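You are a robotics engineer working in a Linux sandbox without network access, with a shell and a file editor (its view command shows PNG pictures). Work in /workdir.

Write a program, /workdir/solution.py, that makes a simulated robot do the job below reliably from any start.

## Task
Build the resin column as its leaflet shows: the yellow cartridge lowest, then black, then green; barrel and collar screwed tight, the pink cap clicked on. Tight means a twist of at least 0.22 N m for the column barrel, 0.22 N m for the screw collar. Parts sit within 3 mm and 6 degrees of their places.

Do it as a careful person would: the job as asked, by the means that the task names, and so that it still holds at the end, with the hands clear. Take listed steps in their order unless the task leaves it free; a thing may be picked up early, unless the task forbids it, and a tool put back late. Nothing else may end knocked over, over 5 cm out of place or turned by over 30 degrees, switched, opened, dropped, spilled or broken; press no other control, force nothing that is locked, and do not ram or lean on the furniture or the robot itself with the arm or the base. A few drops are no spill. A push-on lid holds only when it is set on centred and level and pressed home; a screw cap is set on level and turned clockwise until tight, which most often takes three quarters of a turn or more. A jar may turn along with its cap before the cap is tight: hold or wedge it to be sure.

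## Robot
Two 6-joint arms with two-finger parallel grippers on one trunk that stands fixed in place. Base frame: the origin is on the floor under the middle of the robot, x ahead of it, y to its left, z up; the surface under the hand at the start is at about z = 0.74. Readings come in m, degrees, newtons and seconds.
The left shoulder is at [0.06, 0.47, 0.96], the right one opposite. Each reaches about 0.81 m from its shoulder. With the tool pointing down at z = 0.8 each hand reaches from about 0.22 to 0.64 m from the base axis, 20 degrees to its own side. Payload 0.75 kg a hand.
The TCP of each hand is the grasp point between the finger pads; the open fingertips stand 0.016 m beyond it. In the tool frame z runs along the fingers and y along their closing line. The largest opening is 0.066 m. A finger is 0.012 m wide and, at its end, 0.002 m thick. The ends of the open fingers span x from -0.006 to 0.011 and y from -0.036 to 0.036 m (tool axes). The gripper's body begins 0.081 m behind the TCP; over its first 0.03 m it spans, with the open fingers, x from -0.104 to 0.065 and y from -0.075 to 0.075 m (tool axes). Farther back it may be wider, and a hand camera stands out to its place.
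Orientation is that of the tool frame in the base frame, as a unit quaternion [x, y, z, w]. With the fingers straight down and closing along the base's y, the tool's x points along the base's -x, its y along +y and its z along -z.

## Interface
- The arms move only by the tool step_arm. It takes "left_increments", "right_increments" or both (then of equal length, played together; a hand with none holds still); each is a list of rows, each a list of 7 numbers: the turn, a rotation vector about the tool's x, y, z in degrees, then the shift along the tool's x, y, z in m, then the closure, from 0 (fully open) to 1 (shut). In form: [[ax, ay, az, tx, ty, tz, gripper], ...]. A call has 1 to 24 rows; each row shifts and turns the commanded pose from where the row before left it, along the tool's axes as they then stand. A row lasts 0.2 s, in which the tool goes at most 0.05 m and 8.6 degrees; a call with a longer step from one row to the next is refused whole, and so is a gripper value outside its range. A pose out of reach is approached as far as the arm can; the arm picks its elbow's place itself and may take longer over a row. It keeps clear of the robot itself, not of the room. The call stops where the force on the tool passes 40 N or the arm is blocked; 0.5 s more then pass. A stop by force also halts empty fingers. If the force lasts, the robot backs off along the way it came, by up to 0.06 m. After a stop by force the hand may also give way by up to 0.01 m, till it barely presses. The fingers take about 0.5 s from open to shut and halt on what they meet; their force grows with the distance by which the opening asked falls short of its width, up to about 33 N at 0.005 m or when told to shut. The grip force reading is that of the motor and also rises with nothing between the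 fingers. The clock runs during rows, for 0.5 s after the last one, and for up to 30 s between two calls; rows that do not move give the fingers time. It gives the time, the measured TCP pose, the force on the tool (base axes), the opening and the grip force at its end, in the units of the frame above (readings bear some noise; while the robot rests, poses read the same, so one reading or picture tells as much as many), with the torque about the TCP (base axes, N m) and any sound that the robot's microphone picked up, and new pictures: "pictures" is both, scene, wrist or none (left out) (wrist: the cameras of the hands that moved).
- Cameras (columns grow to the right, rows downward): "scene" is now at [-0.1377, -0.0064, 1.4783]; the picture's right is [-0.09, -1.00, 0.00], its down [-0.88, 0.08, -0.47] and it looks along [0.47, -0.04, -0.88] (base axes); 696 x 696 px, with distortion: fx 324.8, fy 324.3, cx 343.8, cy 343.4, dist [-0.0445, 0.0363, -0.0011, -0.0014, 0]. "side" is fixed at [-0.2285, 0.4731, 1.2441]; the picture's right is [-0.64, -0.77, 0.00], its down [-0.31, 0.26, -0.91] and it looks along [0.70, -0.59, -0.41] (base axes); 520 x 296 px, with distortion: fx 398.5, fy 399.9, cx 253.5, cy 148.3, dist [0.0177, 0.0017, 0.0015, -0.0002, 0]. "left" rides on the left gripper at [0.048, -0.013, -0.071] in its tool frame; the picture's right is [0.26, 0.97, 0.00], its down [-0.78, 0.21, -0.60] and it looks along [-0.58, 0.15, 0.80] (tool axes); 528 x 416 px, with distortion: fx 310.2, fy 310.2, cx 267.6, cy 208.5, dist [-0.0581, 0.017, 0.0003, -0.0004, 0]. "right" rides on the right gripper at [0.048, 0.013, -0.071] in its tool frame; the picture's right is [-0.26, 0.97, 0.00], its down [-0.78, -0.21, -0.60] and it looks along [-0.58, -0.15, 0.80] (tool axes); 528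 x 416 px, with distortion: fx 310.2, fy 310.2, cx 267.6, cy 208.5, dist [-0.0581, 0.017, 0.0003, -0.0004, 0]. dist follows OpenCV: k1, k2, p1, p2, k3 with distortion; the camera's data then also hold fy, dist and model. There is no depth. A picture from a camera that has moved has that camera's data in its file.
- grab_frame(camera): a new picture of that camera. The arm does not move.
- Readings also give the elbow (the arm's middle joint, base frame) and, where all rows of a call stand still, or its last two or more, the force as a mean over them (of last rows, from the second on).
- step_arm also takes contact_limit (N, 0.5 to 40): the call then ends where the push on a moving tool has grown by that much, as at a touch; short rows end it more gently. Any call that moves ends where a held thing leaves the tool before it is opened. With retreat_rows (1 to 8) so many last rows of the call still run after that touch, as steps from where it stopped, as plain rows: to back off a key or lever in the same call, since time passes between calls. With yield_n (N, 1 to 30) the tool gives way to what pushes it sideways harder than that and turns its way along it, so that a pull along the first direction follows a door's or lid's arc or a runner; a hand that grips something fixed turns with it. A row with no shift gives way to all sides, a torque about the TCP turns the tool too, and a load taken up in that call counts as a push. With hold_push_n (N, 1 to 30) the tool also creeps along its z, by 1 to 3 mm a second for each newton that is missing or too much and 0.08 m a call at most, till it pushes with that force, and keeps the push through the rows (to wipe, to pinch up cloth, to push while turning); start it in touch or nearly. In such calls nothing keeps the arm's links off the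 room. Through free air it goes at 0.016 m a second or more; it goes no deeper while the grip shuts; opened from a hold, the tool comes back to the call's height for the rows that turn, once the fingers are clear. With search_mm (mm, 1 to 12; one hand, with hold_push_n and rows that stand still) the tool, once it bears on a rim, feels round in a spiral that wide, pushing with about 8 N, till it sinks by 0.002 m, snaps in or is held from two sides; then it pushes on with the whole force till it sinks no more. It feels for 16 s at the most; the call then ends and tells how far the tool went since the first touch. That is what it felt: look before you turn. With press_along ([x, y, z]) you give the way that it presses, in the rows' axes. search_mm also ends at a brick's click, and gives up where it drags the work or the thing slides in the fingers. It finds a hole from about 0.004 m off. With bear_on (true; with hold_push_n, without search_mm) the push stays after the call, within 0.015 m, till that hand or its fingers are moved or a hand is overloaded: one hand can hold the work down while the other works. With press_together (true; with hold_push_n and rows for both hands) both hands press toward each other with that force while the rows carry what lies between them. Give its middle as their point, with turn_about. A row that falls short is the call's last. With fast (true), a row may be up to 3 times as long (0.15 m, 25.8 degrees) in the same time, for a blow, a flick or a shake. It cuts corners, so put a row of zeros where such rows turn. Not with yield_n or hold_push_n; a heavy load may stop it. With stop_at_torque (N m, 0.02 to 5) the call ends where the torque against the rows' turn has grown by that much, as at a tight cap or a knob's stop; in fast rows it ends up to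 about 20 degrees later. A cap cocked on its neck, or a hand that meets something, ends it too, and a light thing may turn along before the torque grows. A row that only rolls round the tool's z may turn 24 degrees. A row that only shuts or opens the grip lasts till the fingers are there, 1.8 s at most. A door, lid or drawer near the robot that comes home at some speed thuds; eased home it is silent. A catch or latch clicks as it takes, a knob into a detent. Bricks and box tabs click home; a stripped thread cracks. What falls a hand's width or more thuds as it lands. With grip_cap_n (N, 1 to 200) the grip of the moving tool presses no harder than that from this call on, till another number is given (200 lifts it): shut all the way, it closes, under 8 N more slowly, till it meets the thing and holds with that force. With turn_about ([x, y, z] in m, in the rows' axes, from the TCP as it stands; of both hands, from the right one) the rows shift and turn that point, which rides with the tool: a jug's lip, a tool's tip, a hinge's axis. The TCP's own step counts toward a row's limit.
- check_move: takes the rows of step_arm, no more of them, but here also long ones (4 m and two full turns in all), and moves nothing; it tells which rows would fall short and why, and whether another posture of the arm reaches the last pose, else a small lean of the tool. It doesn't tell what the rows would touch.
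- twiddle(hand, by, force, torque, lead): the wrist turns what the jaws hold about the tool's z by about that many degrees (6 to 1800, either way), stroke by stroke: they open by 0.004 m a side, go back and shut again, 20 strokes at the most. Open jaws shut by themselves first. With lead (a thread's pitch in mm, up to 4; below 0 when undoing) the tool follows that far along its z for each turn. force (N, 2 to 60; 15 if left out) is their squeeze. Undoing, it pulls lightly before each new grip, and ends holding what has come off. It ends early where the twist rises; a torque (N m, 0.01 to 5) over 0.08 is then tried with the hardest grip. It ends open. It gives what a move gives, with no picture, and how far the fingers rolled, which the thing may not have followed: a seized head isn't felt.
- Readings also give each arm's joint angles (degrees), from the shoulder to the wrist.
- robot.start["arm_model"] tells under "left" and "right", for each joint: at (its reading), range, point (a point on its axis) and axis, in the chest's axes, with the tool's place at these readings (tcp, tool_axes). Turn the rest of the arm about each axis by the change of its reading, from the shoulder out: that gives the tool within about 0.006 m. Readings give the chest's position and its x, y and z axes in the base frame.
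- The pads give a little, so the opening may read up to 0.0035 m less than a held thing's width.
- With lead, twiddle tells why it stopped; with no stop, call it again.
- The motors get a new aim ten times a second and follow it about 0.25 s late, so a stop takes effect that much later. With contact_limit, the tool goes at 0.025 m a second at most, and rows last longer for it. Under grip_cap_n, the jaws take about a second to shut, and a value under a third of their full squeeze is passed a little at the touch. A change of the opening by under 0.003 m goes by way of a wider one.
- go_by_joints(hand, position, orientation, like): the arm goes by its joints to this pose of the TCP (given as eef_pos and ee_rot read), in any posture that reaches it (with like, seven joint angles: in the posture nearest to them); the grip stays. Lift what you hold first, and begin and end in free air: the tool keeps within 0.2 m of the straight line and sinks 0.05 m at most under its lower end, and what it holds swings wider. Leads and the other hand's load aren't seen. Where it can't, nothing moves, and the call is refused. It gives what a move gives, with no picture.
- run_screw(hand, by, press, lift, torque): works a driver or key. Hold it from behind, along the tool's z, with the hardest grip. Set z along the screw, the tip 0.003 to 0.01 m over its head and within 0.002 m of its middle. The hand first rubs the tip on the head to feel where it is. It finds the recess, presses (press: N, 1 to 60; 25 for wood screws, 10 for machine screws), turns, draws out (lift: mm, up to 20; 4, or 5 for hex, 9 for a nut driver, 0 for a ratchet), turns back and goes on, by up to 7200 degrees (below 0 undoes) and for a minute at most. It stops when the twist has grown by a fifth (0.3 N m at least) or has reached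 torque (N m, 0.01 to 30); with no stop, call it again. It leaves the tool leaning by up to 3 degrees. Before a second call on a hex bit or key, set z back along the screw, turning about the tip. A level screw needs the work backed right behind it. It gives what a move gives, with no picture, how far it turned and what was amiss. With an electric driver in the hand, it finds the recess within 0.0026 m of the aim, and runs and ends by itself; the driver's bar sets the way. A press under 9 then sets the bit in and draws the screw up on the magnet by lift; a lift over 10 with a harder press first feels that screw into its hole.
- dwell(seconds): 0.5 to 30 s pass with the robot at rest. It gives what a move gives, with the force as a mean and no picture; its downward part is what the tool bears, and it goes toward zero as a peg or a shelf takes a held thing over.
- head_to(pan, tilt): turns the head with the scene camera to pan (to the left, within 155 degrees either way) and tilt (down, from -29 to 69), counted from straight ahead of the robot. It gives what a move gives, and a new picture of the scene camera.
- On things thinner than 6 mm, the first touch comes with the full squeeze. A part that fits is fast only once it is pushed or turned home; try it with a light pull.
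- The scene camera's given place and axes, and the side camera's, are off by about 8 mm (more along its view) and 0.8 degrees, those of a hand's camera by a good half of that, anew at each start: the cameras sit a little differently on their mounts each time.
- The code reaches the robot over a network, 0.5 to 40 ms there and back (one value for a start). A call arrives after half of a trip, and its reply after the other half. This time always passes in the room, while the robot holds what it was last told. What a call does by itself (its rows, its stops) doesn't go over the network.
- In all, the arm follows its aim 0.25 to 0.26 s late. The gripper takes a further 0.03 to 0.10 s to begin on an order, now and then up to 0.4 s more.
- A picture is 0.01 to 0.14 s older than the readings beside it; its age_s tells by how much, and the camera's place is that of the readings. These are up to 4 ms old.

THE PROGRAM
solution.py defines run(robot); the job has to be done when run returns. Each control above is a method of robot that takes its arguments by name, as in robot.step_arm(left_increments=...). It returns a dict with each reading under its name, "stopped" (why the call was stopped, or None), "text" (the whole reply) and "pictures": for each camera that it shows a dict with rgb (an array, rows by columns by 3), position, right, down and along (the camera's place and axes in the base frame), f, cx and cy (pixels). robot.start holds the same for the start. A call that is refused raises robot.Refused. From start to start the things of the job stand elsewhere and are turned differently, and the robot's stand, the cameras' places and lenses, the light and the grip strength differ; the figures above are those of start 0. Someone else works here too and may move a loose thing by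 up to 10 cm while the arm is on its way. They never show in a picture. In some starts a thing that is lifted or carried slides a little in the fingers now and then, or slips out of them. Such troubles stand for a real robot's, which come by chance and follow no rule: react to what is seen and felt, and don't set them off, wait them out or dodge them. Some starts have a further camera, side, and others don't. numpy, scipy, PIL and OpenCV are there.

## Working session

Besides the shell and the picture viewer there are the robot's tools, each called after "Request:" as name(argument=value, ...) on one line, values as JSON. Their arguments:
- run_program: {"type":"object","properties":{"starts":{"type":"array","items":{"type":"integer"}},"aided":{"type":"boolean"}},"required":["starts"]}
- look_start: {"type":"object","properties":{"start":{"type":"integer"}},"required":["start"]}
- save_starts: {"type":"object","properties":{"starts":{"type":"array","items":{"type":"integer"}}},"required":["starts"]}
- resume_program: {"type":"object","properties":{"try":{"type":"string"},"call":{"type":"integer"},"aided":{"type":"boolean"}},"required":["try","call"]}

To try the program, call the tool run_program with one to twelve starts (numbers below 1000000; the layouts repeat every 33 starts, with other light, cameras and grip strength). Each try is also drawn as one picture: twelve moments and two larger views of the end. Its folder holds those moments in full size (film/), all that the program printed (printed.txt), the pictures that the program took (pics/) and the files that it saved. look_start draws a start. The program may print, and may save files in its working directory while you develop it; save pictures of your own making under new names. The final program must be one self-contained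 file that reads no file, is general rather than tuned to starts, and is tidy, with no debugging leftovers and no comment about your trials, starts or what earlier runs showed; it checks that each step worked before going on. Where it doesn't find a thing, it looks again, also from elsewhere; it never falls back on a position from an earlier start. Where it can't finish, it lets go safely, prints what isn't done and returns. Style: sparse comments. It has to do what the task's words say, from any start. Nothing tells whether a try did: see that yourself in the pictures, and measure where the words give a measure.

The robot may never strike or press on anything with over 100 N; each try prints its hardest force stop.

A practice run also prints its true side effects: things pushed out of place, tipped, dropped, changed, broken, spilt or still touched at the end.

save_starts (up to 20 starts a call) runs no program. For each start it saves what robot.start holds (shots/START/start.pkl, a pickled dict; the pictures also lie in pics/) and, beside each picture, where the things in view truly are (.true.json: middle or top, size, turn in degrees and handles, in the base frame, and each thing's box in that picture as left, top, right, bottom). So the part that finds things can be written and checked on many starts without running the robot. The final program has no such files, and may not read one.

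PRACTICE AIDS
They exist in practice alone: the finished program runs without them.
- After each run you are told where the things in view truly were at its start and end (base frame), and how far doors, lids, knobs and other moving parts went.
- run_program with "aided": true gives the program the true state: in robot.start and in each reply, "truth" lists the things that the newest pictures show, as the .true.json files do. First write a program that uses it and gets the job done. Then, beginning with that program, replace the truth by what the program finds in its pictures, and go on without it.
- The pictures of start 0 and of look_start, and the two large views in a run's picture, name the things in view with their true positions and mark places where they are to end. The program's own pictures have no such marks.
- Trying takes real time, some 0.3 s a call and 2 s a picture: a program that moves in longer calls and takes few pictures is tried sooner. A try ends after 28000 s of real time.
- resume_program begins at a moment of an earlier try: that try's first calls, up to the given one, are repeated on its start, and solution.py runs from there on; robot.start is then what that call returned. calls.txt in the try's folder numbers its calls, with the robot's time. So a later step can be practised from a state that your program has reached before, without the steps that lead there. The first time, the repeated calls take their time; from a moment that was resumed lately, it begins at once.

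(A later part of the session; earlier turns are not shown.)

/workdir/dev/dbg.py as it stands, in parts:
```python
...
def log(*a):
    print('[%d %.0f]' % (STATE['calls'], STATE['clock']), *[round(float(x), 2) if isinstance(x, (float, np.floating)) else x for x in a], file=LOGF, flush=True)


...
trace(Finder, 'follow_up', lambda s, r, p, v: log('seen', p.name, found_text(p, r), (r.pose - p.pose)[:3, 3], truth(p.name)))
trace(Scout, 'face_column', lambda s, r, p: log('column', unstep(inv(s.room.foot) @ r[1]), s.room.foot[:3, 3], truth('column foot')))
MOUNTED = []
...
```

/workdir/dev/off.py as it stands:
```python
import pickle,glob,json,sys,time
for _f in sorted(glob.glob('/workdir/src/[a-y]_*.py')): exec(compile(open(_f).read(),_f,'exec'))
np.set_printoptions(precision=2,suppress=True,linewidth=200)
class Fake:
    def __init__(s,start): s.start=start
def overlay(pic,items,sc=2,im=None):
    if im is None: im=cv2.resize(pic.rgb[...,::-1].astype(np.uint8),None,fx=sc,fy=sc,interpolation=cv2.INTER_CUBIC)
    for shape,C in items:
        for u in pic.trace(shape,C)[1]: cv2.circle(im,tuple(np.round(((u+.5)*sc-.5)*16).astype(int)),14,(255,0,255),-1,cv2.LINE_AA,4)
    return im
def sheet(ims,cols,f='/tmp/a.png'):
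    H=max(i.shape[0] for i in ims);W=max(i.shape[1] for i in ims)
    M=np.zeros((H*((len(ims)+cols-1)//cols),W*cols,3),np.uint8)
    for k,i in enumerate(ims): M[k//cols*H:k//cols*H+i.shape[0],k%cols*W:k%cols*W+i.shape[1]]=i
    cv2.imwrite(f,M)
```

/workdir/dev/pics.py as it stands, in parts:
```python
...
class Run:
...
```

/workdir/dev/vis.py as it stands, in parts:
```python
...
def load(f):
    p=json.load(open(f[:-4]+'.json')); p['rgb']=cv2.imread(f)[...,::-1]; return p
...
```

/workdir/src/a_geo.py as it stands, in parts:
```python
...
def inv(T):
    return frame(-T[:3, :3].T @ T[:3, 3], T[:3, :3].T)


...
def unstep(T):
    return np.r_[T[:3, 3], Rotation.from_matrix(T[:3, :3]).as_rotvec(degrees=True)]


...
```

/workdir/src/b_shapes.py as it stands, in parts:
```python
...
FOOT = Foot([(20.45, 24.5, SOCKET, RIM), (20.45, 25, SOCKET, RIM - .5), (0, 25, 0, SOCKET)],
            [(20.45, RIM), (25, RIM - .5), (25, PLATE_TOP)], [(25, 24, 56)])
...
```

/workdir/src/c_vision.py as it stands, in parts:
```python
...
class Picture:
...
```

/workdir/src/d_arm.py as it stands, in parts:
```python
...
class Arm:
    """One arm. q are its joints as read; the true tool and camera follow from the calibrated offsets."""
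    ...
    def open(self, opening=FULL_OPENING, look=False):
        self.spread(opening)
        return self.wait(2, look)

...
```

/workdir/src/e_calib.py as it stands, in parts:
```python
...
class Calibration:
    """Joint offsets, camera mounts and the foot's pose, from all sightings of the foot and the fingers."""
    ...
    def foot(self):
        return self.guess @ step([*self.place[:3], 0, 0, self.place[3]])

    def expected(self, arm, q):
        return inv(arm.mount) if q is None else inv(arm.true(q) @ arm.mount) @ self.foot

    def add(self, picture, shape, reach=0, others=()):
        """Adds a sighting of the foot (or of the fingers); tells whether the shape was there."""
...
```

Request:
run_program(starts=[99,100,101,102,104,105,106,107,108,109,112,113], aided=true)

```text
start 99: the program ran to its end; ended at 408 s after 96 calls; force stops 0; side effects: none; picture: runs/030_start99/film.png
truly, at the start (base frame, m): large frit middle [0.37, 0.085, 0.76], turned -90.0 degrees; seal ring middle [0.37, -0.145, 0.76], turned -90.0 degrees; resin cartridge middle [0.288, 0.133, 0.755], turned -116.0 degrees; carbon cartridge middle [0.426, 0.178, 0.763], turned -95.0 degrees; guard cartridge middle [0.569, -0.084, 0.763], turned -95.0 degrees; small frit middle [0.37, 0.17, 0.76], turned -90.0 degrees; column head middle [0.329, -0.019, 0.769], turned 37.0 degrees; column barrel middle [0.553, 0.11, 0.801], turned 95.0 degrees; screw collar middle [0.51, -0.186, 0.758], turned -84.0 degrees; luer cap middle [0.328, -0.081, 0.756], turned -19.0 degrees; column foot middle [0.47, -0.03, 0.777], turned -90.0 degrees; column kit board middle [0.44, -0.03, 0.749], turned -90.0 degrees; blue scrub top middle [0.47, 0.435, 0.758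]; folded scrub top middle [0.459, -0.474, 0.769], turned -89.0 degrees; folded scrub top middle [0.476, -0.469, 0.749], turned -91.0 degrees
truly, at the end (base frame, m): large frit middle [0.47, -0.03, 0.796], turned -108.0 degrees; seal ring middle [0.37, -0.145, 0.76], turned -90.0 degrees; resin cartridge middle [0.288, 0.133, 0.755], turned -116.0 degrees; carbon cartridge middle [0.426, 0.178, 0.764], turned -95.0 degrees; guard cartridge middle [0.569, -0.084, 0.763], turned -95.0 degrees; small frit middle [0.37, 0.17, 0.761], turned -90.0 degrees; column head middle [0.329, -0.019, 0.769], turned 37.0 degrees; column barrel middle [0.553, 0.11, 0.802], turned 95.0 degrees; screw collar middle [0.51, -0.186, 0.758], turned -84.0 degrees; luer cap middle [0.328, -0.081, 0.756], turned -19.0 degrees; column foot middle [0.47, -0.03, 0.777], turned -90.0 degrees; column kit board middle [0.44, -0.03, 0.749], turned -90.0 degrees; resin column leaflet middle [0.722, 0.002, 0.873], turned -84.0 degrees; blue scrub top middle [0.47, 0.435, 0.758]; folded scrub top middle [0.476, -0.469, 0.749], turned -91.0 degrees; folded scrub top middle [0.459, -0.474, 0.769], turned -89.0 degrees
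TypeError('<lambda>() takes 3 positional arguments but 4 were given')

start 100: the program ran to its end; ended at 256 s after 62 calls; force stops 0; side effects: none; picture: runs/030_start100/film.png
truly, at the start (base frame, m): large frit middle [0.37, 0.135, 0.761], turned -90.0 degrees; seal ring middle [0.37, -0.095, 0.76], turned -90.0 degrees; resin cartridge middle [0.365, 0.004, 0.764], turned 154.0 degrees; carbon cartridge middle [0.318, 0.199, 0.764], turned -129.0 degrees; guard cartridge middle [0.29, -0.138, 0.759], turned 25.0 degrees; small frit middle [0.37, 0.22, 0.761], turned -90.0 degrees; column head middle [0.44, 0.22, 0.77], turned -90.0 degrees; column barrel middle [0.528, 0.18, 0.802], turned -134.0 degrees; screw collar middle [0.506, -0.166, 0.758], turned 71.0 degrees; luer cap middle [0.508, -0.088, 0.756], turned 75.0 degrees; column foot middle [0.47, 0.02, 0.778], turned -90.0 degrees; column kit board middle [0.44, 0.02, 0.75], turned -90.0 degrees; blue scrub top middle [0.47, 0.485, 0.758]; folded scrub top middle [0.459, -0.424, 0.769], turned -89.0 degrees; folded scrub top middle [0.476, -0.419, 0.749], turned -91.0 degrees
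truly, at the end (base frame, m): large frit middle [0.47, 0.019, 0.797], turned -90.0 degrees; seal ring middle [0.37, -0.095, 0.76], turned -90.0 degrees; resin cartridge middle [0.365, 0.004, 0.764], turned 154.0 degrees; carbon cartridge middle [0.318, 0.199, 0.764], turned -129.0 degrees; guard cartridge middle [0.29, -0.138, 0.759], turned 25.0 degrees; small frit middle [0.37, 0.22, 0.761], turned -90.0 degrees; column head middle [0.44, 0.22, 0.77], turned -90.0 degrees; column barrel middle [0.528, 0.18, 0.802], turned -134.0 degrees; screw collar middle [0.506, -0.166, 0.758], turned 71.0 degrees; luer cap middle [0.508, -0.088, 0.756], turned 75.0 degrees; column foot middle [0.47, 0.02, 0.778], turned -90.0 degrees; column kit board middle [0.44, 0.02, 0.75], turned -90.0 degrees; resin column leaflet middle [0.737, 0.01, 0.873], turned -96.0 degrees; folded scrub top middle [0.459, -0.424, 0.769], turned -89.0 degrees; folded scrub top middle [0.476, -0.419, 0.749], turned -91.0 degrees
TypeError('<lambda>() takes 3 positional arguments but 4 were given')

start 101: the program ran to its end; ended at 221 s after 61 calls; force stops 0; side effects: none; picture: runs/030_start101/film.png
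truly, at the start (base frame, m): large frit middle [0.37, 0.285, 0.76], turned -90.0 degrees; seal ring middle [0.37, 0.055, 0.76], turned -90.0 degrees; resin cartridge middle [0.346, 0.125, 0.763], turned -118.0 degrees; carbon cartridge middle [0.274, 0.062, 0.755], turned 121.0 degrees; guard cartridge middle [0.369, 0.184, 0.763], turned -137.0 degrees; small frit middle [0.37, 0.37, 0.761], turned -90.0 degrees; column head middle [0.537, 0.268, 0.769], turned -116.0 degrees; column barrel middle [0.545, 0.341, 0.802], turned 127.0 degrees; screw collar middle [0.53, -0.009, 0.758], turned 152.0 degrees; luer cap middle [0.46, -0.005, 0.756], turned -56.0 degrees; column foot middle [0.47, 0.17, 0.777], turned -90.0 degrees; column kit board middle [0.44, 0.17, 0.749], turned -90.0 degrees; folded scrub top middle [0.459, -0.274, 0.769], turned -89.0 degrees; folded scrub top middle [0.476, -0.269, 0.749], turned -91.0 degrees; blue scrub top middle [0.47, 0.635, 0.758]; resin column leaflet middle [0.736, 0.144, 0.873], turned -87.0 degrees
truly, at the end (base frame, m): large frit middle [0.47, 0.169, 0.796], turned -95.0 degrees; seal ring middle [0.37, 0.055, 0.76], turned -90.0 degrees; resin cartridge middle [0.346, 0.125, 0.763], turned -118.0 degrees; carbon cartridge middle [0.274, 0.062, 0.755], turned 121.0 degrees; guard cartridge middle [0.369, 0.184, 0.763], turned -137.0 degrees; small frit middle [0.37, 0.37, 0.761], turned -90.0 degrees; column head middle [0.537, 0.268, 0.769], turned -116.0 degrees; column barrel middle [0.545, 0.341, 0.802], turned 127.0 degrees; screw collar middle [0.53, -0.009, 0.758], turned 152.0 degrees; luer cap middle [0.46, -0.005, 0.756], turned -56.0 degrees; column foot middle [0.47, 0.17, 0.777], turned -90.0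 degrees; column kit board middle [0.44, 0.17, 0.749], turned -90.0 degrees; resin column leaflet middle [0.736, 0.144, 0.873], turned -87.0 degrees; folded scrub top middle [0.459, -0.274, 0.769], turned -89.0 degrees; folded scrub top middle [0.476, -0.269, 0.749], turned -91.0 degrees
TypeError('<lambda>() takes 3 positional arguments but 4 were given')

start 102: the program ran to its end; ended at 510 s after 106 calls; force stops 0; side effects: none; picture: runs/030_start102/film.png
truly, at the start (base frame, m): large frit middle [0.42, 0.235, 0.76], turned -90.0 degrees; seal ring middle [0.42, 0.005, 0.76], turned -90.0 degrees; resin cartridge middle [0.372, 0.162, 0.763], turned -178.0 degrees; carbon cartridge middle [0.596, 0.257, 0.764], turned -11.0 degrees; guard cartridge middle [0.383, -0.111, 0.763], turned -121.0 degrees; small frit middle [0.42, 0.319, 0.761], turned -90.0 degrees; column head middle [0.579, 0.322, 0.77], turned -45.0 degrees; column barrel middle [0.517, 0.24, 0.801], turned -177.0 degrees; screw collar middle [0.329, 0.08, 0.75], turned 174.0 degrees; luer cap middle [0.462, 0.218, 0.756], turned -109.0 degrees; blue scrub top middle [0.52, 0.585, 0.758]; column foot middle [0.52, 0.12, 0.777], turned -90.0 degrees; column kit board middle [0.49, 0.12, 0.749], turned -90.0 degrees; folded scrub top middle [0.509, -0.324, 0.769], turned -89.0 degrees; folded scrub top middle [0.526, -0.319, 0.749], turned -91.0 degrees
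truly, at the end (base frame, m): large frit middle [0.52, 0.12, 0.796], turned -95.0 degrees; seal ring middle [0.42, 0.005, 0.76], turned -90.0 degrees; resin cartridge middle [0.372, 0.162, 0.763], turned -178.0 degrees; carbon cartridge middle [0.596, 0.257, 0.764], turned -11.0 degrees; guard cartridge middle [0.383, -0.111, 0.763], turned -121.0 degrees; small frit middle [0.42, 0.319, 0.761], turned -90.0 degrees; column head middle [0.579, 0.322, 0.77], turned -45.0 degrees; column barrel middle [0.517, 0.24, 0.802], turned -177.0 degrees; screw collar middle [0.329, 0.08, 0.75], turned 174.0 degrees; luer cap middle [0.462, 0.218, 0.756], turned -109.0 degrees; column foot middle [0.52, 0.12, 0.777], turned -90.0 degrees; column kit board middle [0.49, 0.12, 0.749], turned -90.0 degrees; resin column leaflet middle [0.777, 0.118, 0.873], turned -82.0 degrees; folded scrub top middle [0.509, -0.324, 0.769], turned -89.0 degrees; folded scrub top middle [0.526, -0.319, 0.749], turned -91.0 degrees
TypeError('<lambda>() takes 3 positional arguments but 4 were given')

start 104: the program ran to its end; ended at 325 s after 83 calls; force stops 0; side effects: none; picture: runs/030_start104/film.png
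truly, at the start (base frame, m): large frit middle [0.37, 0.235, 0.761], turned -90.0 degrees; seal ring middle [0.37, 0.005, 0.76], turned -90.0 degrees; resin cartridge middle [0.274, -0.061, 0.755], turned 137.0 degrees; carbon cartridge middle [0.283, 0.1, 0.755], turned -142.0 degrees; guard cartridge middle [0.511, 0.222, 0.764], turned 167.0 degrees; small frit middle [0.37, 0.32, 0.761], turned -90.0 degrees; column head middle [0.437, 0.252, 0.77], turned -114.0 degrees; column barrel middle [0.52, 0.32, 0.802], turned -90.0 degrees; screw collar middle [0.365, -0.099, 0.758], turned -123.0 degrees; luer cap middle [0.447, 0.196, 0.757], turned -170.0 degrees; column foot middle [0.47, 0.12, 0.778], turned -90.0 degrees; column kit board middle [0.44, 0.12, 0.75], turned -90.0 degrees; folded scrub top middle [0.459, -0.324, 0.769], turned -89.0 degrees; folded scrub top middle [0.476, -0.319, 0.749], turned -91.0 degrees; resin column leaflet middle [0.732, 0.096, 0.873], turned -90.0 degrees
truly, at the end (base frame, m): large frit middle [0.471, 0.12, 0.797], turned -99.0 degrees; seal ring middle [0.37, 0.005, 0.76], turned -90.0 degrees; resin cartridge middle [0.274, -0.061, 0.755], turned 137.0 degrees; carbon cartridge middle [0.283, 0.1, 0.755], turned -142.0 degrees; guard cartridge middle [0.511, 0.222, 0.764], turned 167.0 degrees; small frit middle [0.37, 0.32, 0.761], turned -90.0 degrees; column head middle [0.437, 0.252, 0.77], turned -114.0 degrees; column barrel middle [0.52, 0.32, 0.802], turned -90.0 degrees; screw collar middle [0.365, -0.099, 0.758], turned -123.0 degrees; luer cap middle [0.447, 0.196, 0.757], turned -170.0 degrees; column foot middle [0.47, 0.12, 0.778], turned -90.0 degrees; column kit board middle [0.44, 0.12,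 0.75], turned -90.0 degrees; resin column leaflet middle [0.732, 0.096, 0.873], turned -90.0 degrees; folded scrub top middle [0.459, -0.324, 0.769], turned -89.0 degrees; folded scrub top middle [0.476, -0.319, 0.749], turned -91.0 degrees
TypeError('<lambda>() takes 3 positional arguments but 4 were given')

start 105: the program ran to its end; ended at 233 s after 69 calls; force stops 0; side effects: none; picture: runs/030_start105/film.png
truly, at the start (base frame, m): large frit middle [0.42, 0.135, 0.761], turned -90.0 degrees; seal ring middle [0.42, -0.095, 0.76], turned -90.0 degrees; resin cartridge middle [0.318, 0.039, 0.755], turned -88.0 degrees; carbon cartridge middle [0.325, 0.11, 0.755], turned -68.0 degrees; guard cartridge middle [0.592, -0.064, 0.763], turned -91.0 degrees; small frit middle [0.42, 0.22, 0.761], turned -90.0 degrees; column head middle [0.391, 0.015, 0.77], turned -126.0 degrees; column barrel middle [0.527, 0.202, 0.802], turned 178.0 degrees; screw collar middle [0.519, -0.194, 0.758], turned -112.0 degrees; luer cap middle [0.344, -0.132, 0.748], turned 23.0 degrees; column kit board middle [0.49, 0.02, 0.75], turned -90.0 degrees; column foot middle [0.52, 0.02, 0.778], turned -90.0 degrees; folded scrub top middle [0.509, -0.424, 0.769], turned -89.0 degrees; folded scrub top middle [0.526, -0.419, 0.749], turned -91.0 degrees
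truly, at the end (base frame, m): large frit middle [0.521, 0.02, 0.797], turned -153.0 degrees; seal ring middle [0.42, -0.095, 0.76], turned -90.0 degrees; resin cartridge middle [0.318, 0.039, 0.755], turned -88.0 degrees; carbon cartridge middle [0.325, 0.11, 0.755], turned -68.0 degrees; guard cartridge middle [0.592, -0.064, 0.763], turned -91.0 degrees; small frit middle [0.42, 0.22, 0.761], turned -90.0 degrees; column head middle [0.391, 0.015, 0.77], turned -126.0 degrees; column barrel middle [0.527, 0.202, 0.802], turned 178.0 degrees; screw collar middle [0.519, -0.194, 0.758], turned -112.0 degrees; luer cap middle [0.344, -0.132, 0.748], turned 23.0 degrees; column foot middle [0.52, 0.02, 0.778], turned -90.0 degrees; column kit board middle [0.49, 0.02, 0.75], turned -90.0 degrees; resin column leaflet middle [0.786, 0.005, 0.873], turned -83.0 degrees; folded scrub top middle [0.509, -0.424, 0.769], turned -89.0 degrees; folded scrub top middle [0.526, -0.419, 0.749], turned -91.0 degrees
TypeError('<lambda>() takes 3 positional arguments but 4 were given')

start 106: the program ran to its end; ended at 270 s after 70 calls; force stops 0; side effects: none; picture: runs/030_start106/film.png
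truly, at the start (base frame, m): large frit middle [0.37, 0.185, 0.761], turned -90.0 degrees; seal ring middle [0.37, -0.045, 0.76], turned -90.0 degrees; resin cartridge middle [0.393, -0.102, 0.763], turned -96.0 degrees; carbon cartridge middle [0.288, 0.149, 0.755], turned -177.0 degrees; guard cartridge middle [0.286, 0.07, 0.755], turned -43.0 degrees; small frit middle [0.37, 0.27, 0.761], turned -90.0 degrees; column head middle [0.287, 0.207, 0.761], turned 116.0 degrees; column barrel middle [0.445, 0.229, 0.802], turned -180.0 degrees; screw collar middle [0.301, -0.127, 0.757], turned -130.0 degrees; luer cap middle [0.553, 0.111, 0.757], turned 29.0 degrees; column foot middle [0.47, 0.07, 0.778], turned -90.0 degrees; column kit board middle [0.44, 0.07, 0.75], turned -90.0 degrees; folded scrub top middle [0.459, -0.374, 0.769], turned -89.0 degrees; folded scrub top middle [0.476, -0.369, 0.749], turned -91.0 degrees
truly, at the end (base frame, m): large frit middle [0.47, 0.07, 0.797], turned -130.0 degrees; seal ring middle [0.37, -0.045, 0.76], turned -90.0 degrees; resin cartridge middle [0.393, -0.102, 0.763], turned -96.0 degrees; carbon cartridge middle [0.288, 0.149, 0.755], turned -177.0 degrees; guard cartridge middle [0.286, 0.07, 0.755], turned -43.0 degrees; small frit middle [0.37, 0.27, 0.761], turned -90.0 degrees; column head middle [0.287, 0.207, 0.761], turned 116.0 degrees; column barrel middle [0.445, 0.229, 0.802], turned -180.0 degrees; screw collar middle [0.301, -0.127, 0.757], turned -130.0 degrees; luer cap middle [0.553, 0.111, 0.757], turned 29.0 degrees; column foot middle [0.47, 0.07, 0.778], turned -90.0 degrees; column kit board middle [0.44, 0.07, 0.75], turned -90.0 degrees; resin column leaflet middle [0.737, 0.077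, 0.873], turned -83.0 degrees; folded scrub top middle [0.459, -0.374, 0.769], turned -89.0 degrees; folded scrub top middle [0.476, -0.369, 0.749], turned -91.0 degrees
TypeError('<lambda>() takes 3 positional arguments but 4 were given')

start 107: the program ran to its end; ended at 447 s after 143 calls; force stops 0; side effects: none; picture: runs/030_start107/film.png
truly, at the start (base frame, m): large frit middle [0.37, 0.185, 0.761], turned -90.0 degrees; seal ring middle [0.37, -0.045, 0.76], turned -90.0 degrees; resin cartridge middle [0.289, -0.006, 0.759], turned -105.0 degrees; carbon cartridge middle [0.527, 0.161, 0.764], turned 149.0 degrees; guard cartridge middle [0.39, -0.116, 0.763], turned -46.0 degrees; small frit middle [0.37, 0.27, 0.761], turned -90.0 degrees; column head middle [0.472, 0.25, 0.77], turned -70.0 degrees; column barrel middle [0.542, 0.266, 0.802], turned 77.0 degrees; screw collar middle [0.52, -0.13, 0.758], turned -90.0 degrees; luer cap middle [0.351, 0.069, 0.756], turned -24.0 degrees; column foot middle [0.47, 0.07, 0.777], turned -90.0 degrees; column kit board middle [0.44, 0.07, 0.749], turned -90.0 degrees; folded scrub top middle [0.459, -0.374, 0.769], turned -89.0 degrees; folded scrub top middle [0.476, -0.369, 0.749], turned -91.0 degrees; resin column leaflet middle [0.689, 0.071, 0.873], turned -90.0 degrees
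truly, at the end (base frame, m): large frit middle [0.37, 0.185, 0.761], turned -90.0 degrees; seal ring middle [0.37, -0.045, 0.76], turned -90.0 degrees; resin cartridge middle [0.289, -0.006, 0.759], turned -105.0 degrees; carbon cartridge middle [0.527, 0.161, 0.764], turned 149.0 degrees; guard cartridge middle [0.39, -0.116, 0.763], turned -46.0 degrees; small frit middle [0.37, 0.27, 0.761], turned -90.0 degrees; column head middle [0.472, 0.25, 0.77], turned -70.0 degrees; column barrel middle [0.542, 0.266, 0.802], turned 77.0 degrees; screw collar middle [0.52, -0.13, 0.758], turned -90.0 degrees; luer cap middle [0.351, 0.069, 0.756], turned -24.0 degrees; folded scrub top middle [0.459, -0.374, 0.769], turned -89.0 degrees; folded scrub top middle [0.476, -0.369, 0.749], turned -91.0 degrees; blue scrub top middle [0.47, 0.535, 0.758]; column foot middle [0.47, 0.07, 0.777], turned -90.0 degrees; column kit board middle [0.44, 0.07, 0.749], turned -90.0 degrees
the column's foot is not to be found
the column's foot is not to be found
the column's foot is not to be found
Stopping: the column's foot is not to be found
Not fitted: large frit, seal ring, column barrel, yellow cartridge, black cartridge, green cartridge, small frit, column head, screw collar, luer cap

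start 108: the program ran to its end; ended at 322 s after 74 calls; force stops 0; side effects: none; picture: runs/030_start108/film.png
truly, at the start (base frame, m): large frit middle [0.37, 0.235, 0.761], turned -90.0 degrees; seal ring middle [0.37, 0.005, 0.76], turned -90.0 degrees; resin cartridge middle [0.313, 0.054, 0.763], turned -154.0 degrees; carbon cartridge middle [0.314, 0.306, 0.764], turned 164.0 degrees; guard cartridge middle [0.433, 0.305, 0.764], turned -166.0 degrees; small frit middle [0.37, 0.32, 0.761], turned -90.0 degrees; column head middle [0.532, 0.253, 0.77], turned -100.0 degrees; column barrel middle [0.464, 0.241, 0.802], turned 27.0 degrees; screw collar middle [0.324, -0.096, 0.758], turned -57.0 degrees; luer cap middle [0.463, -0.077, 0.756], turned -26.0 degrees; column foot middle [0.47, 0.12, 0.778], turned -90.0 degrees; column kit board middle [0.44, 0.12, 0.75], turned -90.0 degrees; folded scrub top middle [0.459, -0.324, 0.769], turned -89.0 degrees; folded scrub top middle [0.476, -0.319, 0.749], turned -91.0 degrees; resin column leaflet middle [0.733, 0.081, 0.873], turned -90.0 degrees; blue scrub top middle [0.47, 0.585, 0.758]
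truly, at the end (base frame, m): large frit middle [0.47, 0.12, 0.797], turned -98.0 degrees; seal ring middle [0.37, 0.005, 0.76], turned -90.0 degrees; resin cartridge middle [0.313, 0.054, 0.763], turned -154.0 degrees; carbon cartridge middle [0.314, 0.306, 0.764], turned 164.0 degrees; guard cartridge middle [0.433, 0.305, 0.764], turned -166.0 degrees; small frit middle [0.37, 0.32, 0.761], turned -90.0 degrees; column head middle [0.532, 0.253, 0.77], turned -100.0 degrees; column barrel middle [0.464, 0.241, 0.802], turned 27.0 degrees; screw collar middle [0.324, -0.096, 0.758], turned -57.0 degrees; luer cap middle [0.463, -0.077, 0.756], turned -26.0 degrees; column foot middle [0.47, 0.12, 0.778], turned -90.0 degrees; column kit board middle [0.44, 0.12, 0.75], turned -90.0 degrees; resin column leaflet middle [0.733, 0.081, 0.873], turned -90.0 degrees; folded scrub top middle [0.459, -0.324, 0.769], turned -89.0 degrees; folded scrub top middle [0.476, -0.319, 0.749], turned -91.0 degrees
TypeError('<lambda>() takes 3 positional arguments but 4 were given')

start 109: the program ran to its end; ended at 290 s after 69 calls; force stops 0; side effects: none; picture: runs/030_start109/film.png
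truly, at the start (base frame, m): large frit middle [0.37, 0.235, 0.76], turned -90.0 degrees; seal ring middle [0.37, 0.005, 0.76], turned -90.0 degrees; resin cartridge middle [0.437, -0.003, 0.763], turned -86.0 degrees; carbon cartridge middle [0.331, 0.065, 0.763], turned -90.0 degrees; guard cartridge middle [0.565, 0.017, 0.763], turned -23.0 degrees; small frit middle [0.37, 0.32, 0.761], turned -90.0 degrees; column head middle [0.44, 0.32, 0.77], turned -90.0 degrees; column barrel middle [0.306, 0.135, 0.801], turned 127.0 degrees; screw collar middle [0.52, -0.08, 0.758], turned -90.0 degrees; luer cap middle [0.582, -0.026, 0.748], turned 55.0 degrees; column foot middle [0.47, 0.12, 0.777], turned -90.0 degrees; column kit board middle [0.44, 0.12, 0.749], turned -90.0 degrees; resin column leaflet middle [0.713, 0.157, 0.873], turned -89.0 degrees; folded scrub top middle [0.459, -0.324, 0.769], turned -89.0 degrees; folded scrub top middle [0.476, -0.319, 0.749], turned -91.0 degrees; blue scrub top middle [0.47, 0.585, 0.758]
truly, at the end (base frame, m): large frit middle [0.47, 0.12, 0.797], turned -159.0 degrees; seal ring middle [0.37, 0.005, 0.76], turned -90.0 degrees; resin cartridge middle [0.437, -0.003, 0.763], turned -86.0 degrees; carbon cartridge middle [0.331, 0.065, 0.763], turned -90.0 degrees; guard cartridge middle [0.565, 0.017, 0.763], turned -23.0 degrees; small frit middle [0.37, 0.32, 0.761], turned -90.0 degrees; column head middle [0.44, 0.32, 0.77], turned -90.0 degrees; column barrel middle [0.306, 0.135, 0.802], turned 127.0 degrees; screw collar middle [0.52, -0.08, 0.758], turned -90.0 degrees; luer cap middle [0.582, -0.026, 0.748], turned 55.0 degrees; column foot middle [0.47, 0.12, 0.778], turned -90.0 degrees; column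 kit board middle [0.44, 0.12, 0.75], turned -90.0 degrees; resin column leaflet middle [0.713, 0.157, 0.873], turned -89.0 degrees; folded scrub top middle [0.459, -0.324, 0.769], turned -89.0 degrees; folded scrub top middle [0.476, -0.319, 0.749], turned -91.0 degrees
TypeError('<lambda>() takes 3 positional arguments but 4 were given')

start 112: the program ran to its end; ended at 222 s after 60 calls; force stops 0; side effects: none; picture: runs/030_start112/film.png
truly, at the start (base frame, m): large frit middle [0.37, 0.184, 0.76], turned -90.0 degrees; seal ring middle [0.37, -0.045, 0.76], turned -90.0 degrees; resin cartridge middle [0.363, 0.11, 0.763], turned -133.0 degrees; carbon cartridge middle [0.437, -0.1, 0.763], turned 45.0 degrees; guard cartridge middle [0.51, -0.036, 0.763], turned 24.0 degrees; small frit middle [0.37, 0.269, 0.76], turned -90.0 degrees; column head middle [0.344, 0.026, 0.769], turned -72.0 degrees; column barrel middle [0.512, 0.187, 0.801], turned -72.0 degrees; screw collar middle [0.521, -0.148, 0.758], turned 104.0 degrees; luer cap middle [0.284, -0.154, 0.746], turned -79.0 degrees; column foot middle [0.47, 0.07, 0.777], turned -90.0 degrees; column kit board middle [0.44, 0.07, 0.749], turned -90.0 degrees; folded scrub top middle [0.459, -0.374, 0.769], turned -89.0 degrees; folded scrub top middle [0.476, -0.369, 0.749], turned -91.0 degrees; blue scrub top middle [0.47, 0.535, 0.758]; resin column leaflet middle [0.721, 0.101, 0.873], turned -93.0 degrees
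truly, at the end (base frame, m): large frit middle [0.47, 0.07, 0.796], turned -89.0 degrees; seal ring middle [0.37, -0.045, 0.76], turned -90.0 degrees; resin cartridge middle [0.363, 0.11, 0.764], turned -133.0 degrees; carbon cartridge middle [0.437, -0.1, 0.763], turned 45.0 degrees; guard cartridge middle [0.51, -0.036, 0.763], turned 24.0 degrees; small frit middle [0.37, 0.269, 0.761], turned -90.0 degrees; column head middle [0.344, 0.026, 0.769], turned -72.0 degrees; column barrel middle [0.512, 0.187, 0.802], turned -72.0 degrees; screw collar middle [0.521, -0.148, 0.758], turned 104.0 degrees; luer cap middle [0.284, -0.154, 0.746], turned -79.0 degrees; column foot middle [0.47, 0.07, 0.777], turned -90.0 degrees; column kit board middle [0.44, 0.07, 0.749], turned -90.0 degrees; resin column leaflet middle [0.721, 0.101, 0.873], turned -93.0 degrees; folded scrub top middle [0.459, -0.374, 0.769], turned -89.0 degrees; folded scrub top middle [0.476, -0.369, 0.749], turned -91.0 degrees
TypeError('<lambda>() takes 3 positional arguments but 4 were given')

start 113: the program ran to its end; ended at 235 s after 65 calls; force stops 0; side effects: none; picture: runs/030_start113/film.png
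truly, at the start (base frame, m): large frit middle [0.37, 0.084, 0.761], turned -90.0 degrees; seal ring middle [0.37, -0.145, 0.76], turned -90.0 degrees; resin cartridge middle [0.327, -0.24, 0.763], turned 144.0 degrees; carbon cartridge middle [0.548, 0.082, 0.764], turned -21.0 degrees; guard cartridge middle [0.484, -0.204, 0.763], turned -151.0 degrees; small frit middle [0.37, 0.169, 0.761], turned -90.0 degrees; column head middle [0.462, 0.12, 0.77], turned 6.0 degrees; column barrel middle [0.314, -0.042, 0.802], turned -41.0 degrees; screw collar middle [0.55, -0.144, 0.758], turned 162.0 degrees; luer cap middle [0.414, -0.19, 0.756], turned 167.0 degrees; column foot middle [0.47, -0.03, 0.778], turned -90.0 degrees; column kit board middle [0.44, -0.03, 0.75], turned -90.0 degrees; folded scrub top middle [0.459, -0.474, 0.769], turned -89.0 degrees; folded scrub top middle [0.476, -0.469, 0.749], turned -91.0 degrees; blue scrub top middle [0.47, 0.435, 0.758]; resin column leaflet middle [0.733, -0.039, 0.873], turned -91.0 degrees
truly, at the end (base frame, m): large frit middle [0.471, -0.03, 0.797], turned -100.0 degrees; seal ring middle [0.37, -0.145, 0.76], turned -90.0 degrees; resin cartridge middle [0.327, -0.24, 0.763], turned 144.0 degrees; carbon cartridge middle [0.548, 0.082, 0.764], turned -21.0 degrees; guard cartridge middle [0.484, -0.204, 0.763], turned -151.0 degrees; small frit middle [0.37, 0.169, 0.761], turned -90.0 degrees; column head middle [0.462, 0.12, 0.77], turned 6.0 degrees; column barrel middle [0.314, -0.042, 0.802], turned -41.0 degrees; screw collar middle [0.55, -0.144, 0.758], turned 162.0 degrees; luer cap middle [0.414, -0.19, 0.756], turned 167.0 degrees; column foot middle [0.47, -0.03, 0.778], turned -90.0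 degrees; column kit board middle [0.44, -0.03, 0.75], turned -90.0 degrees; resin column leaflet middle [0.733, -0.039, 0.873], turned -91.0 degrees; blue scrub top middle [0.47, 0.435, 0.758]; folded scrub top middle [0.476, -0.469, 0.749], turned -91.0 degrees; folded scrub top middle [0.459, -0.474, 0.769], turned -89.0 degrees
TypeError('<lambda>() takes 3 positional arguments but 4 were given')
```

```bash
cd /workdir && sed -i "s/trace(Scout, 'face_column', lambda s, r, p: /trace(Scout, 'face_column', lambda s, r, p, *a: /" dev/dbg.py && for d in runs/030_*; do cp -r $d data/; done; cut -c1-220 data/030_start107/log.txt | head -30
```

```text
[6 10] scene foot [465.7  76.4 748. ] tilt 0.0 T[470, 70, 777] t0 z[748, 806] y-90.0 @6
[21 60] survey right [18, 19, 20, 21]
[21 60] calibrated right True 9 0.47 [ 0.09 -0.01  0.29 -0.54  0.51 -0.48  4.1  -4.42  3.48  0.33 -0.11  0.08] [468.52  69.53 745.8 ]
[37 113] survey left [34, 35, 36, 37]
[37 113] calibrated left False 18 4.46 [-0.22 -0.21  0.52  1.37  1.26  1.62 -0.27 -0.79 14.67  0.21  0.14 -0.28] [465.28  72.01 747.53]
[37 113] SETBACK the column's foot is not to be found
[41 120] scene foot [465.1  76.5 748. ] tilt 0.0 T[470, 70, 777] t0 z[748, 806] y-90.0 @41
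[56 170] survey right [53, 54, 55, 56]
[56 170] calibrated right True 9 0.71 [ 0.09 -0.    0.25 -0.47  0.49 -0.79  4.12 -4.39  3.28  0.29 -0.17  0.07] [468.24  69.91 746.31]
[72 224] survey left [69, 70, 71, 72]
[72 224] calibrated left False 18 5.78 [-0.24 -0.36  0.8   1.42  0.98  1.45 -0.08 -0.96 15.48  0.24  0.06 -0.26] [465.38  72.1  747.04]
[72 224] SETBACK the column's foot is not to be found
[76 231] scene foot [465.2  76.5 748. ] tilt 0.0 T[470, 70, 777] t0 z[748, 806] y-90.0 @76
[91 281] survey right [88, 89, 90, 91]
[91 281] calibrated right True 9 0.75 [ 0.12  0.08  0.51 -0.53  0.13 -0.49  4.16 -4.48  3.85  0.3  -0.16  0.08] [468.73  70.26 743.76]
[107 334] survey left [104, 105, 106, 107]
[107 334] calibrated left False 18 4.5 [-0.12 -0.17  0.52  1.34  1.28  1.75 -0.24 -0.88 14.72  0.12  0.12 -0.29] [465.7   72.61 747.15]
[107 334] SETBACK the column's foot is not to be found
[111 341] scene foot [465.5  76.4 748. ] tilt 0.0 T[470, 70, 777] t0 z[748, 806] y-90.0 @111
[126 391] survey right [123, 124, 125, 126]
[126 391] calibrated right True 9 0.66 [ 0.07 -0.22  0.47 -0.46  0.48 -0.79  4.11 -4.46  3.58  0.29 -0.15  0.08] [468.21  69.5  747.06]
[142 444] survey left [139, 140, 141, 142]
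[142 444] calibrated left False 18 5.67 [-0.19 -0.35  0.75  1.29  1.11  1.74 -0.15 -0.94 15.23  0.15  0.1  -0.27] [465.11  71.9  747.35]
[142 444] SETBACK the column's foot is not to be found
[143 447] END 
   large frit T[370, 185, 761] t0 z[759, 763] y-90.0 @143 
   seal ring T[370, -45, 760] t0 z[758, 761] y-90.0 @143 
   column barrel T[542, 266, 802] t0 z[749, 855] y77.0 @143 
   yellow cartridge T[289, -6, 759] t18 z[738, 779] y-105.0 @143 
   black cartridge T[527, 161, 764] t0 z[748, 779] y149.0 @143 
```

```bash
cd /workdir && cat > dev/stock.py <<'EOF'
# stock.py RUNPREFIX: errors of the first stock-taking
import sys,glob,re,numpy as np
for f in sorted(glob.glob('/workdir/data/%s*/log.txt'%sys.argv[1])):
    L=open(f).read().split('\n'); out=[]; errs={}
    for l in L:
        if 'PLAN' in l: break
        if 'SETBACK' in l: out.append('SETBACK')
        if 'LOCATE' in l: out.append('LOC '+l.split('LOCATE ')[1])
        m=re.search(r'closely (.*?) \[.*?\] (\d\.\d\d)',l)
        if m: out.append(m.group(2))
        m=re.search(r'calibrated (\w+) (\w+) (\d+) ([\d.]+)',l)
        if m: out.append('%s/%s/%s'%(m.group(2)[0],m.group(3),m.group(4)))
        m=re.search(r'place (.*?) \[(.*?)\] tilt ([\d.]+) T\[(.*?)\] t(\d+)',l)
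        if m: errs[m.group(1)]=np.r_[np.array(m.group(2).split(),float)-np.array(m.group(4).split(','),float),float(m.group(3))-float(m.group(5))]
    if errs:
        med=np.median(list(errs.values()),0)
        out+=['!%s %s'%(k,(e-med).round(0)) for k,e in errs.items() if np.abs(e-med)[:3].max()>5 or abs(e[3])>6]
    print(f.split('/')[3],' '.join(out))
EOF
python dev/stock.py 030
```

```text
030_start100 T/9/0.95 T/18/1.31 LOC column head 0.59 LOC black cartridge 0.35 LOC green cartridge 0.58
030_start101 T/9/2.69 T/18/3.16 LOC column head 0.42 LOC black cartridge 0.33
030_start102 T/9/3.16 T/18/3.43 LOC column head 0.59 LOC yellow cartridge 0.67 LOC black cartridge 0.45 LOC green cartridge 0.23 0.12 0.21 0.04 0.08 0.29 LOC screw collar 0.63
030_start104 T/9/1.39 T/18/1.59 LOC column head 0.52 LOC black cartridge 0.37 LOC green cartridge 0.35 LOC luer cap 0.58 LOC seal ring 0.68
030_start105 T/9/0.62 T/18/0.96 LOC column head 0.41 LOC luer cap 0.59
030_start106 T/9/0.66 T/18/0.78 LOC column head 0.57 LOC black cartridge 0.36 LOC screw collar 0.70
030_start107 T/9/0.47 F/18/4.46 SETBACK T/9/0.71 F/18/5.78 SETBACK T/9/0.75 F/18/4.5 SETBACK T/9/0.66 F/18/5.67 SETBACK
030_start108 T/9/1.53 T/18/1.68 LOC column head 0.42 LOC yellow cartridge 0.47 LOC black cartridge 0.25 LOC green cartridge 0.34 LOC screw collar 0.60
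030_start109 T/9/0.83 T/18/0.91 LOC column barrel 0.65 LOC black cartridge 0.49 LOC green cartridge 0.67 LOC luer cap 0.55
030_start112 T/9/1.04 T/18/0.95 LOC column head 0.45 LOC luer cap 0.56
030_start113 T/9/0.71 T/18/0.77 LOC column barrel 0.65 LOC screw collar 0.65
030_start99 T/9/0.51 T/18/1.04 LOC column barrel 0.60 LOC column head 0.24 0.11 0.21 0.25 LOC yellow cartridge 0.58 LOC green cartridge 0.61
```

```bash
cd /workdir && cat > dev/recal.py <<'EOF'
exec(open('/workdir/dev/pics.py').read())
def recal(name, show=None, upto=26):
    R=Run(name); P=R.D['pics']
    arms={}
    for h in ('right','left'):
        a=Arm.__new__(Arm); a.name=h; a.errors=np.zeros(12); a.held=a.grasp=a.grey=None; arms[h]=a
    guess=next(m['foot'] for m in P if m['foot'] is not None)
    c=Calibration(list(arms.values()),guess); pics=[]; count={'left':0,'right':0}; seen={'left':0,'right':0}
    for m,f in list(zip(P,R.files))[:upto]:
        a=arms[m['arm']]; k=count[a.name]; count[a.name]+=1
        if k>=9: continue
        d=json.load(open(f[:-3]+'json')); d['rgb']=np.array(Image.open(f).convert('RGB'))
        a.q,a.opening=m['q'],m['opening']; p=Picture(d,a)
        if k<2: ok=c.add(p,p.fingers,30)
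        else: ok=c.add(p,FOOT,(80,50,50,15)[min(seen[a.name],3)]); seen[a.name]+=ok
        if ok: pics.append(p)
    res=np.array([unstep(inv(C)@c.expected(arm,q)) for arm,q,C,_,_ in c.sightings])
    return R,c,pics,res,arms
if __name__=='__main__':
    R,c,pics,res,arms=recal(sys.argv[1])
    for (arm,q,C,H,g),r in zip(c.sightings,res): print(arm.name,'fingers' if q is None else 'foot',r,'chi %.1f'%(r@H@r))
    for a in arms.values(): print(a.errors)
    print(c.foot[:3,3],c.misfit)
    h=sys.argv[2]
    sheet([cv2.resize(overlay(p,[(p.fingers if q is None else FOOT,C)],2),None,fx=.5,fy=.5,interpolation=cv2.INTER_AREA) for p,(arm,q,C,_,_) in zip(pics,c.sightings) if arm.name==h],3)
EOF
python dev/recal.py 030_start107 left
```

```text
right fingers [-0.28 -0.07  0.41  0.06 -0.21  0.03] chi 6.6
right fingers [ 0.19  0.11 -0.53  0.01 -0.05  0.07] chi 4.6
right foot [ 0.19  0.11  0.14  0.25 -0.19  0.11] chi 2.0
right foot [-0.03  0.1  -0.5  -0.09 -0.02 -0.13] chi 4.1
right foot [-0.06 -0.55  0.32 -0.15  0.07  0.18] chi 2.6
right foot [ 0.1  -0.04 -0.   -0.16 -0.05 -0.13] chi 1.0
right foot [ 0.25 -0.09 -0.07 -0.02 -0.03  0.01] chi 1.3
right foot [-0.44  0.05  0.39 -0.11  0.09 -0.08] chi 2.0
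right foot [-0.1  -0.1   0.2  -0.13  0.16  0.08] chi 1.6
left fingers [  3.39   2.9  -11.13   0.3    0.05   1.37] chi 13.8
left fingers [-0.14  0.02  0.09  0.01 -0.06 -0.03] chi 0.9
left foot [ 0.07  0.03  0.07 -0.13 -0.25 -0.03] chi 1.9
left foot [ 0.78 -0.36 -0.53 -0.29 -0.31 -0.17] chi 12.8
left foot [-0.87  0.51  0.37  0.28  0.3   0.11] chi 11.6
left foot [0.05 0.15 0.2  0.05 0.07 0.09] chi 1.1
left foot [ 0.3  -0.69 -0.36 -0.24 -0.02 -0.14] chi 3.1
left foot [-0.17  0.34  0.22  0.07 -0.   -0.08] chi 1.5
left foot [ 0.12 -0.27  0.   -0.   -0.03  0.22] chi 3.6
[ 0.43 -0.14  0.23 -0.54  0.63 -0.53  4.1  -4.4   3.46  0.33 -0.11  0.08]
[-0.22 -0.21  0.52  1.37  1.26  1.62 -0.27 -0.79 14.67  0.21  0.14 -0.28]
[465.28  72.01 747.53] 4.463363992559623
```

View /tmp/a.png

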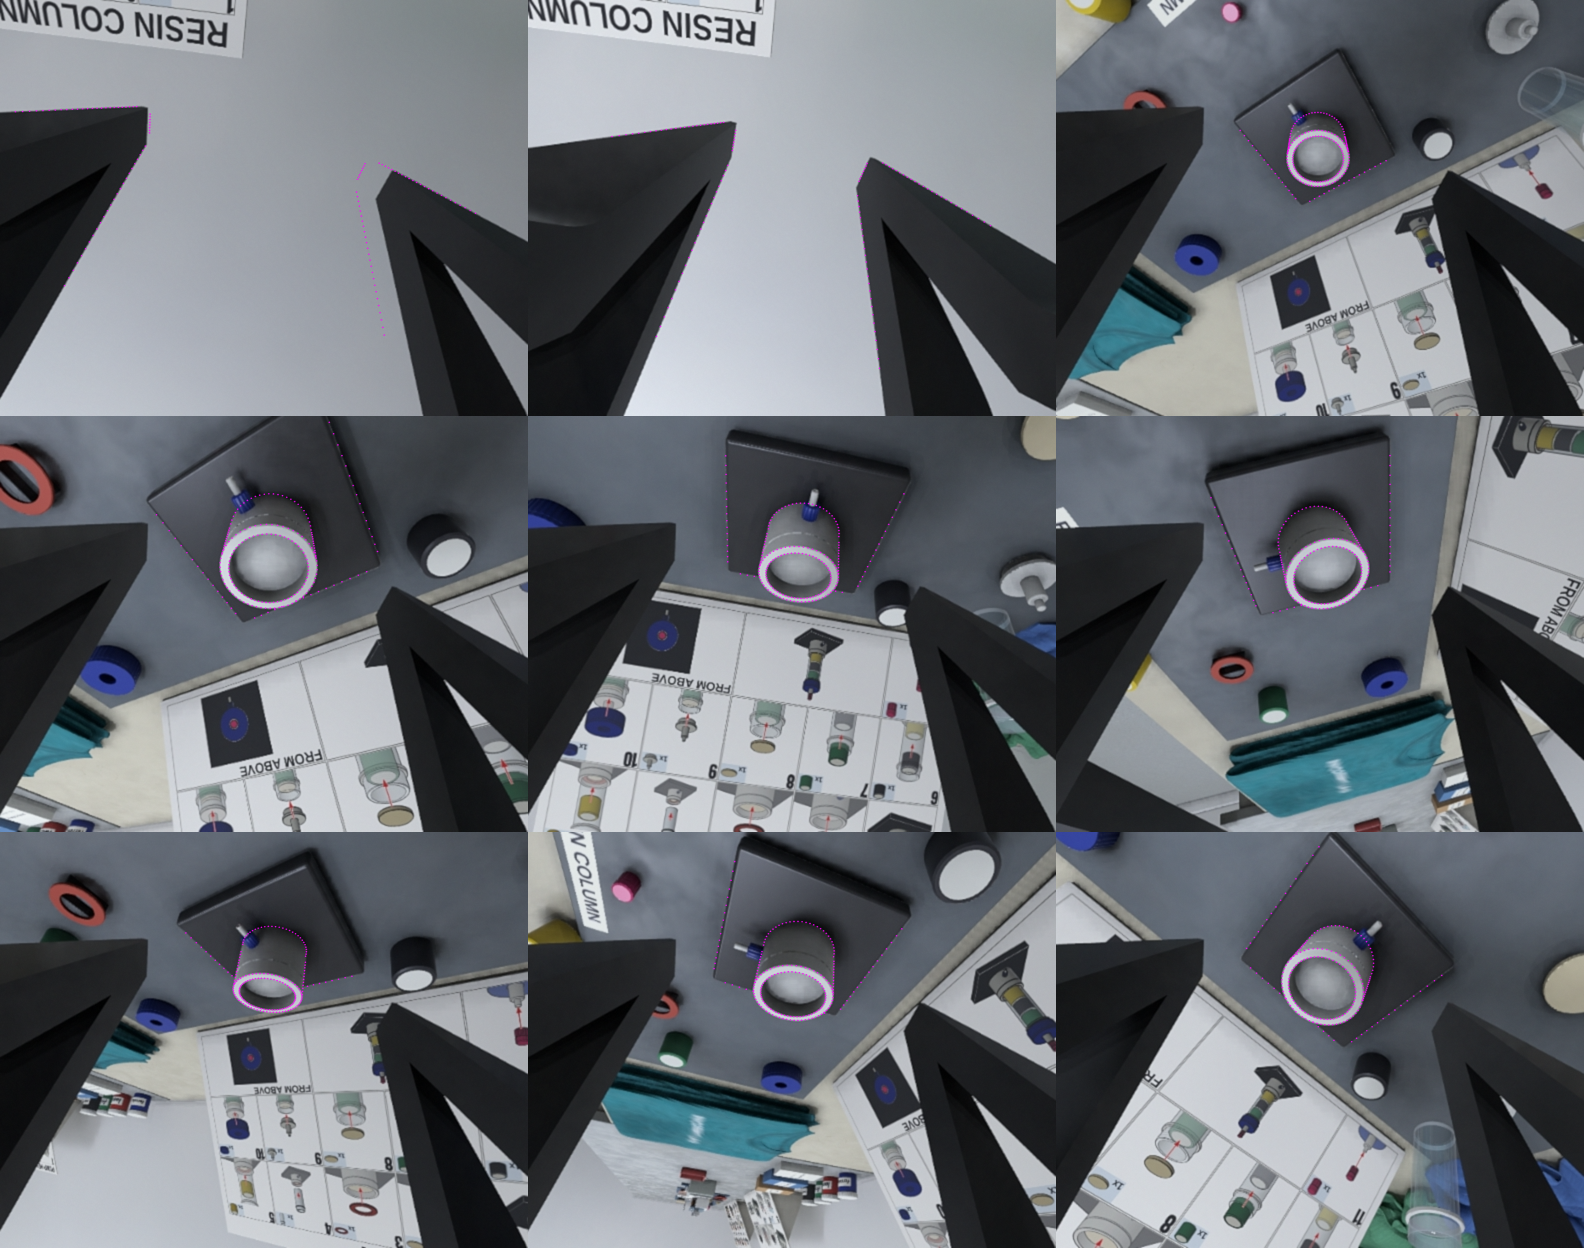

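```bash
cd /workdir && python dev/recal.py 030_start101 right | head -22; python dev/recal.py 030_start102 right | head -22
```

```text
right fingers [-0.05 -0.06  0.12  0.22 -0.08  0.09] chi 1.6
right fingers [-0.23 -0.13  0.6   0.2   0.08  0.14] chi 4.2
right foot [-0.82 -0.34  0.16 -0.61  0.36  3.13] chi 13.3
right foot [-0.    0.03 -0.05 -0.09  0.07  0.74] chi 1.0
right foot [ 0.58 -1.6   0.95 -0.13  0.2   0.37] chi 21.8
right foot [-0.62  0.28 -0.14  0.01  0.45  0.6 ] chi 6.5
right foot [-0.38 -0.4   0.58 -0.11  0.17  0.37] chi 3.0
right foot [-2.99 -1.04  2.14 -0.05 -0.24  0.14] chi 10.4
right foot [-0.61 -1.41  0.2  -0.39  0.37  0.39] chi 20.2
left fingers [-0.17  0.01  0.1  -0.07 -0.16 -0.02] chi 1.9
left fingers [-0.12  0.    0.04 -0.04 -0.01 -0.03] chi 0.6
left foot [-0.06  0.2   0.32 -0.14 -0.16 -0.53] chi 4.7
left foot [ 0.4  -0.35 -0.6  -0.31 -0.16 -0.44] chi 10.2
left foot [-0.91 -0.2   1.07  0.28  0.17  0.11] chi 10.7
left foot [-0.1   0.05  0.24 -0.14  0.08 -0.18] chi 1.3
left foot [-0.39  0.45  0.1  -0.18  0.06 -0.26] chi 6.1
left foot [-0.14  0.03  0.3  -0.21  0.03 -0.12] chi 1.4
left foot [-0.13 -0.17  0.17  0.06  0.03  0.07] chi 1.4
[ 0.18 -0.35 -0.03  1.11 -1.72  5.03  1.15  2.53 -6.43 -0.27  0.36  0.44]
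[ 1.12 -0.88  1.03 -0.57 -0.24 -1.02 -3.84  1.75  9.15  0.56 -0.19  0.25]
[471.78 176.87 749.29] 3.164509565690047
right fingers [-0.15 -0.05  0.27  0.15 -0.08  0.07] chi 2.4
right fingers [-0.05 -0.04  0.1   0.11  0.05  0.12] chi 0.4
right foot [-0.06  0.66 -0.   -0.13  0.02  0.19] chi 12.9
right foot [ 0.07 -0.13 -0.41 -0.16  0.17 -0.11] chi 3.5
right foot [ 0.33 -1.05  0.48 -0.05  0.11  0.16] chi 10.0
right foot [-0.69 -0.11  0.38 -0.24  0.49  0.13] chi 4.6
right foot [-0.33  0.14 -0.26 -0.07  0.18  0.02] chi 3.9
right foot [-3.38 -0.63  2.32 -0.14 -0.17 -0.24] chi 17.0
right foot [-0.28 -0.74  0.29 -0.28  0.26 -0.07] chi 4.2
left fingers [-0.13 -0.01  0.12 -0.08 -0.22 -0.02] chi 1.8
left fingers [-0.01 -0.04 -0.1  -0.03 -0.05 -0.04] chi 0.3
left foot [-0.4  -0.02  0.12 -0.33 -0.1  -0.02] chi 7.7
left foot [ 0.29 -0.56 -0.43 -0.29 -0.12 -0.22] chi 11.4
left foot [-0.72  0.08  0.76  0.18  0.29  0.15] chi 6.8
left foot [ 0.14 -0.07  0.25 -0.06  0.07  0.01] chi 2.9
left foot [-0.28 -0.21 -0.14 -0.23 -0.02 -0.21] chi 4.2
left foot [ 0.14  0.33  0.02  0.06 -0.03  0.14] chi 2.3
left foot [-0.04  0.23  0.33  0.19  0.01  0.11] chi 2.7
[ 0.56 -0.15 -0.04 -0.   -2.    0.65 -2.56 -1.1  -4.12  0.49  0.14  0.27]
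[-0.95 -0.08  0.24  4.67 -0.03 -2.26 -4.02 -1.59  3.1   0.27  0.14  0.31]
[522.95 126.85 748.06] 3.433084912989203
```

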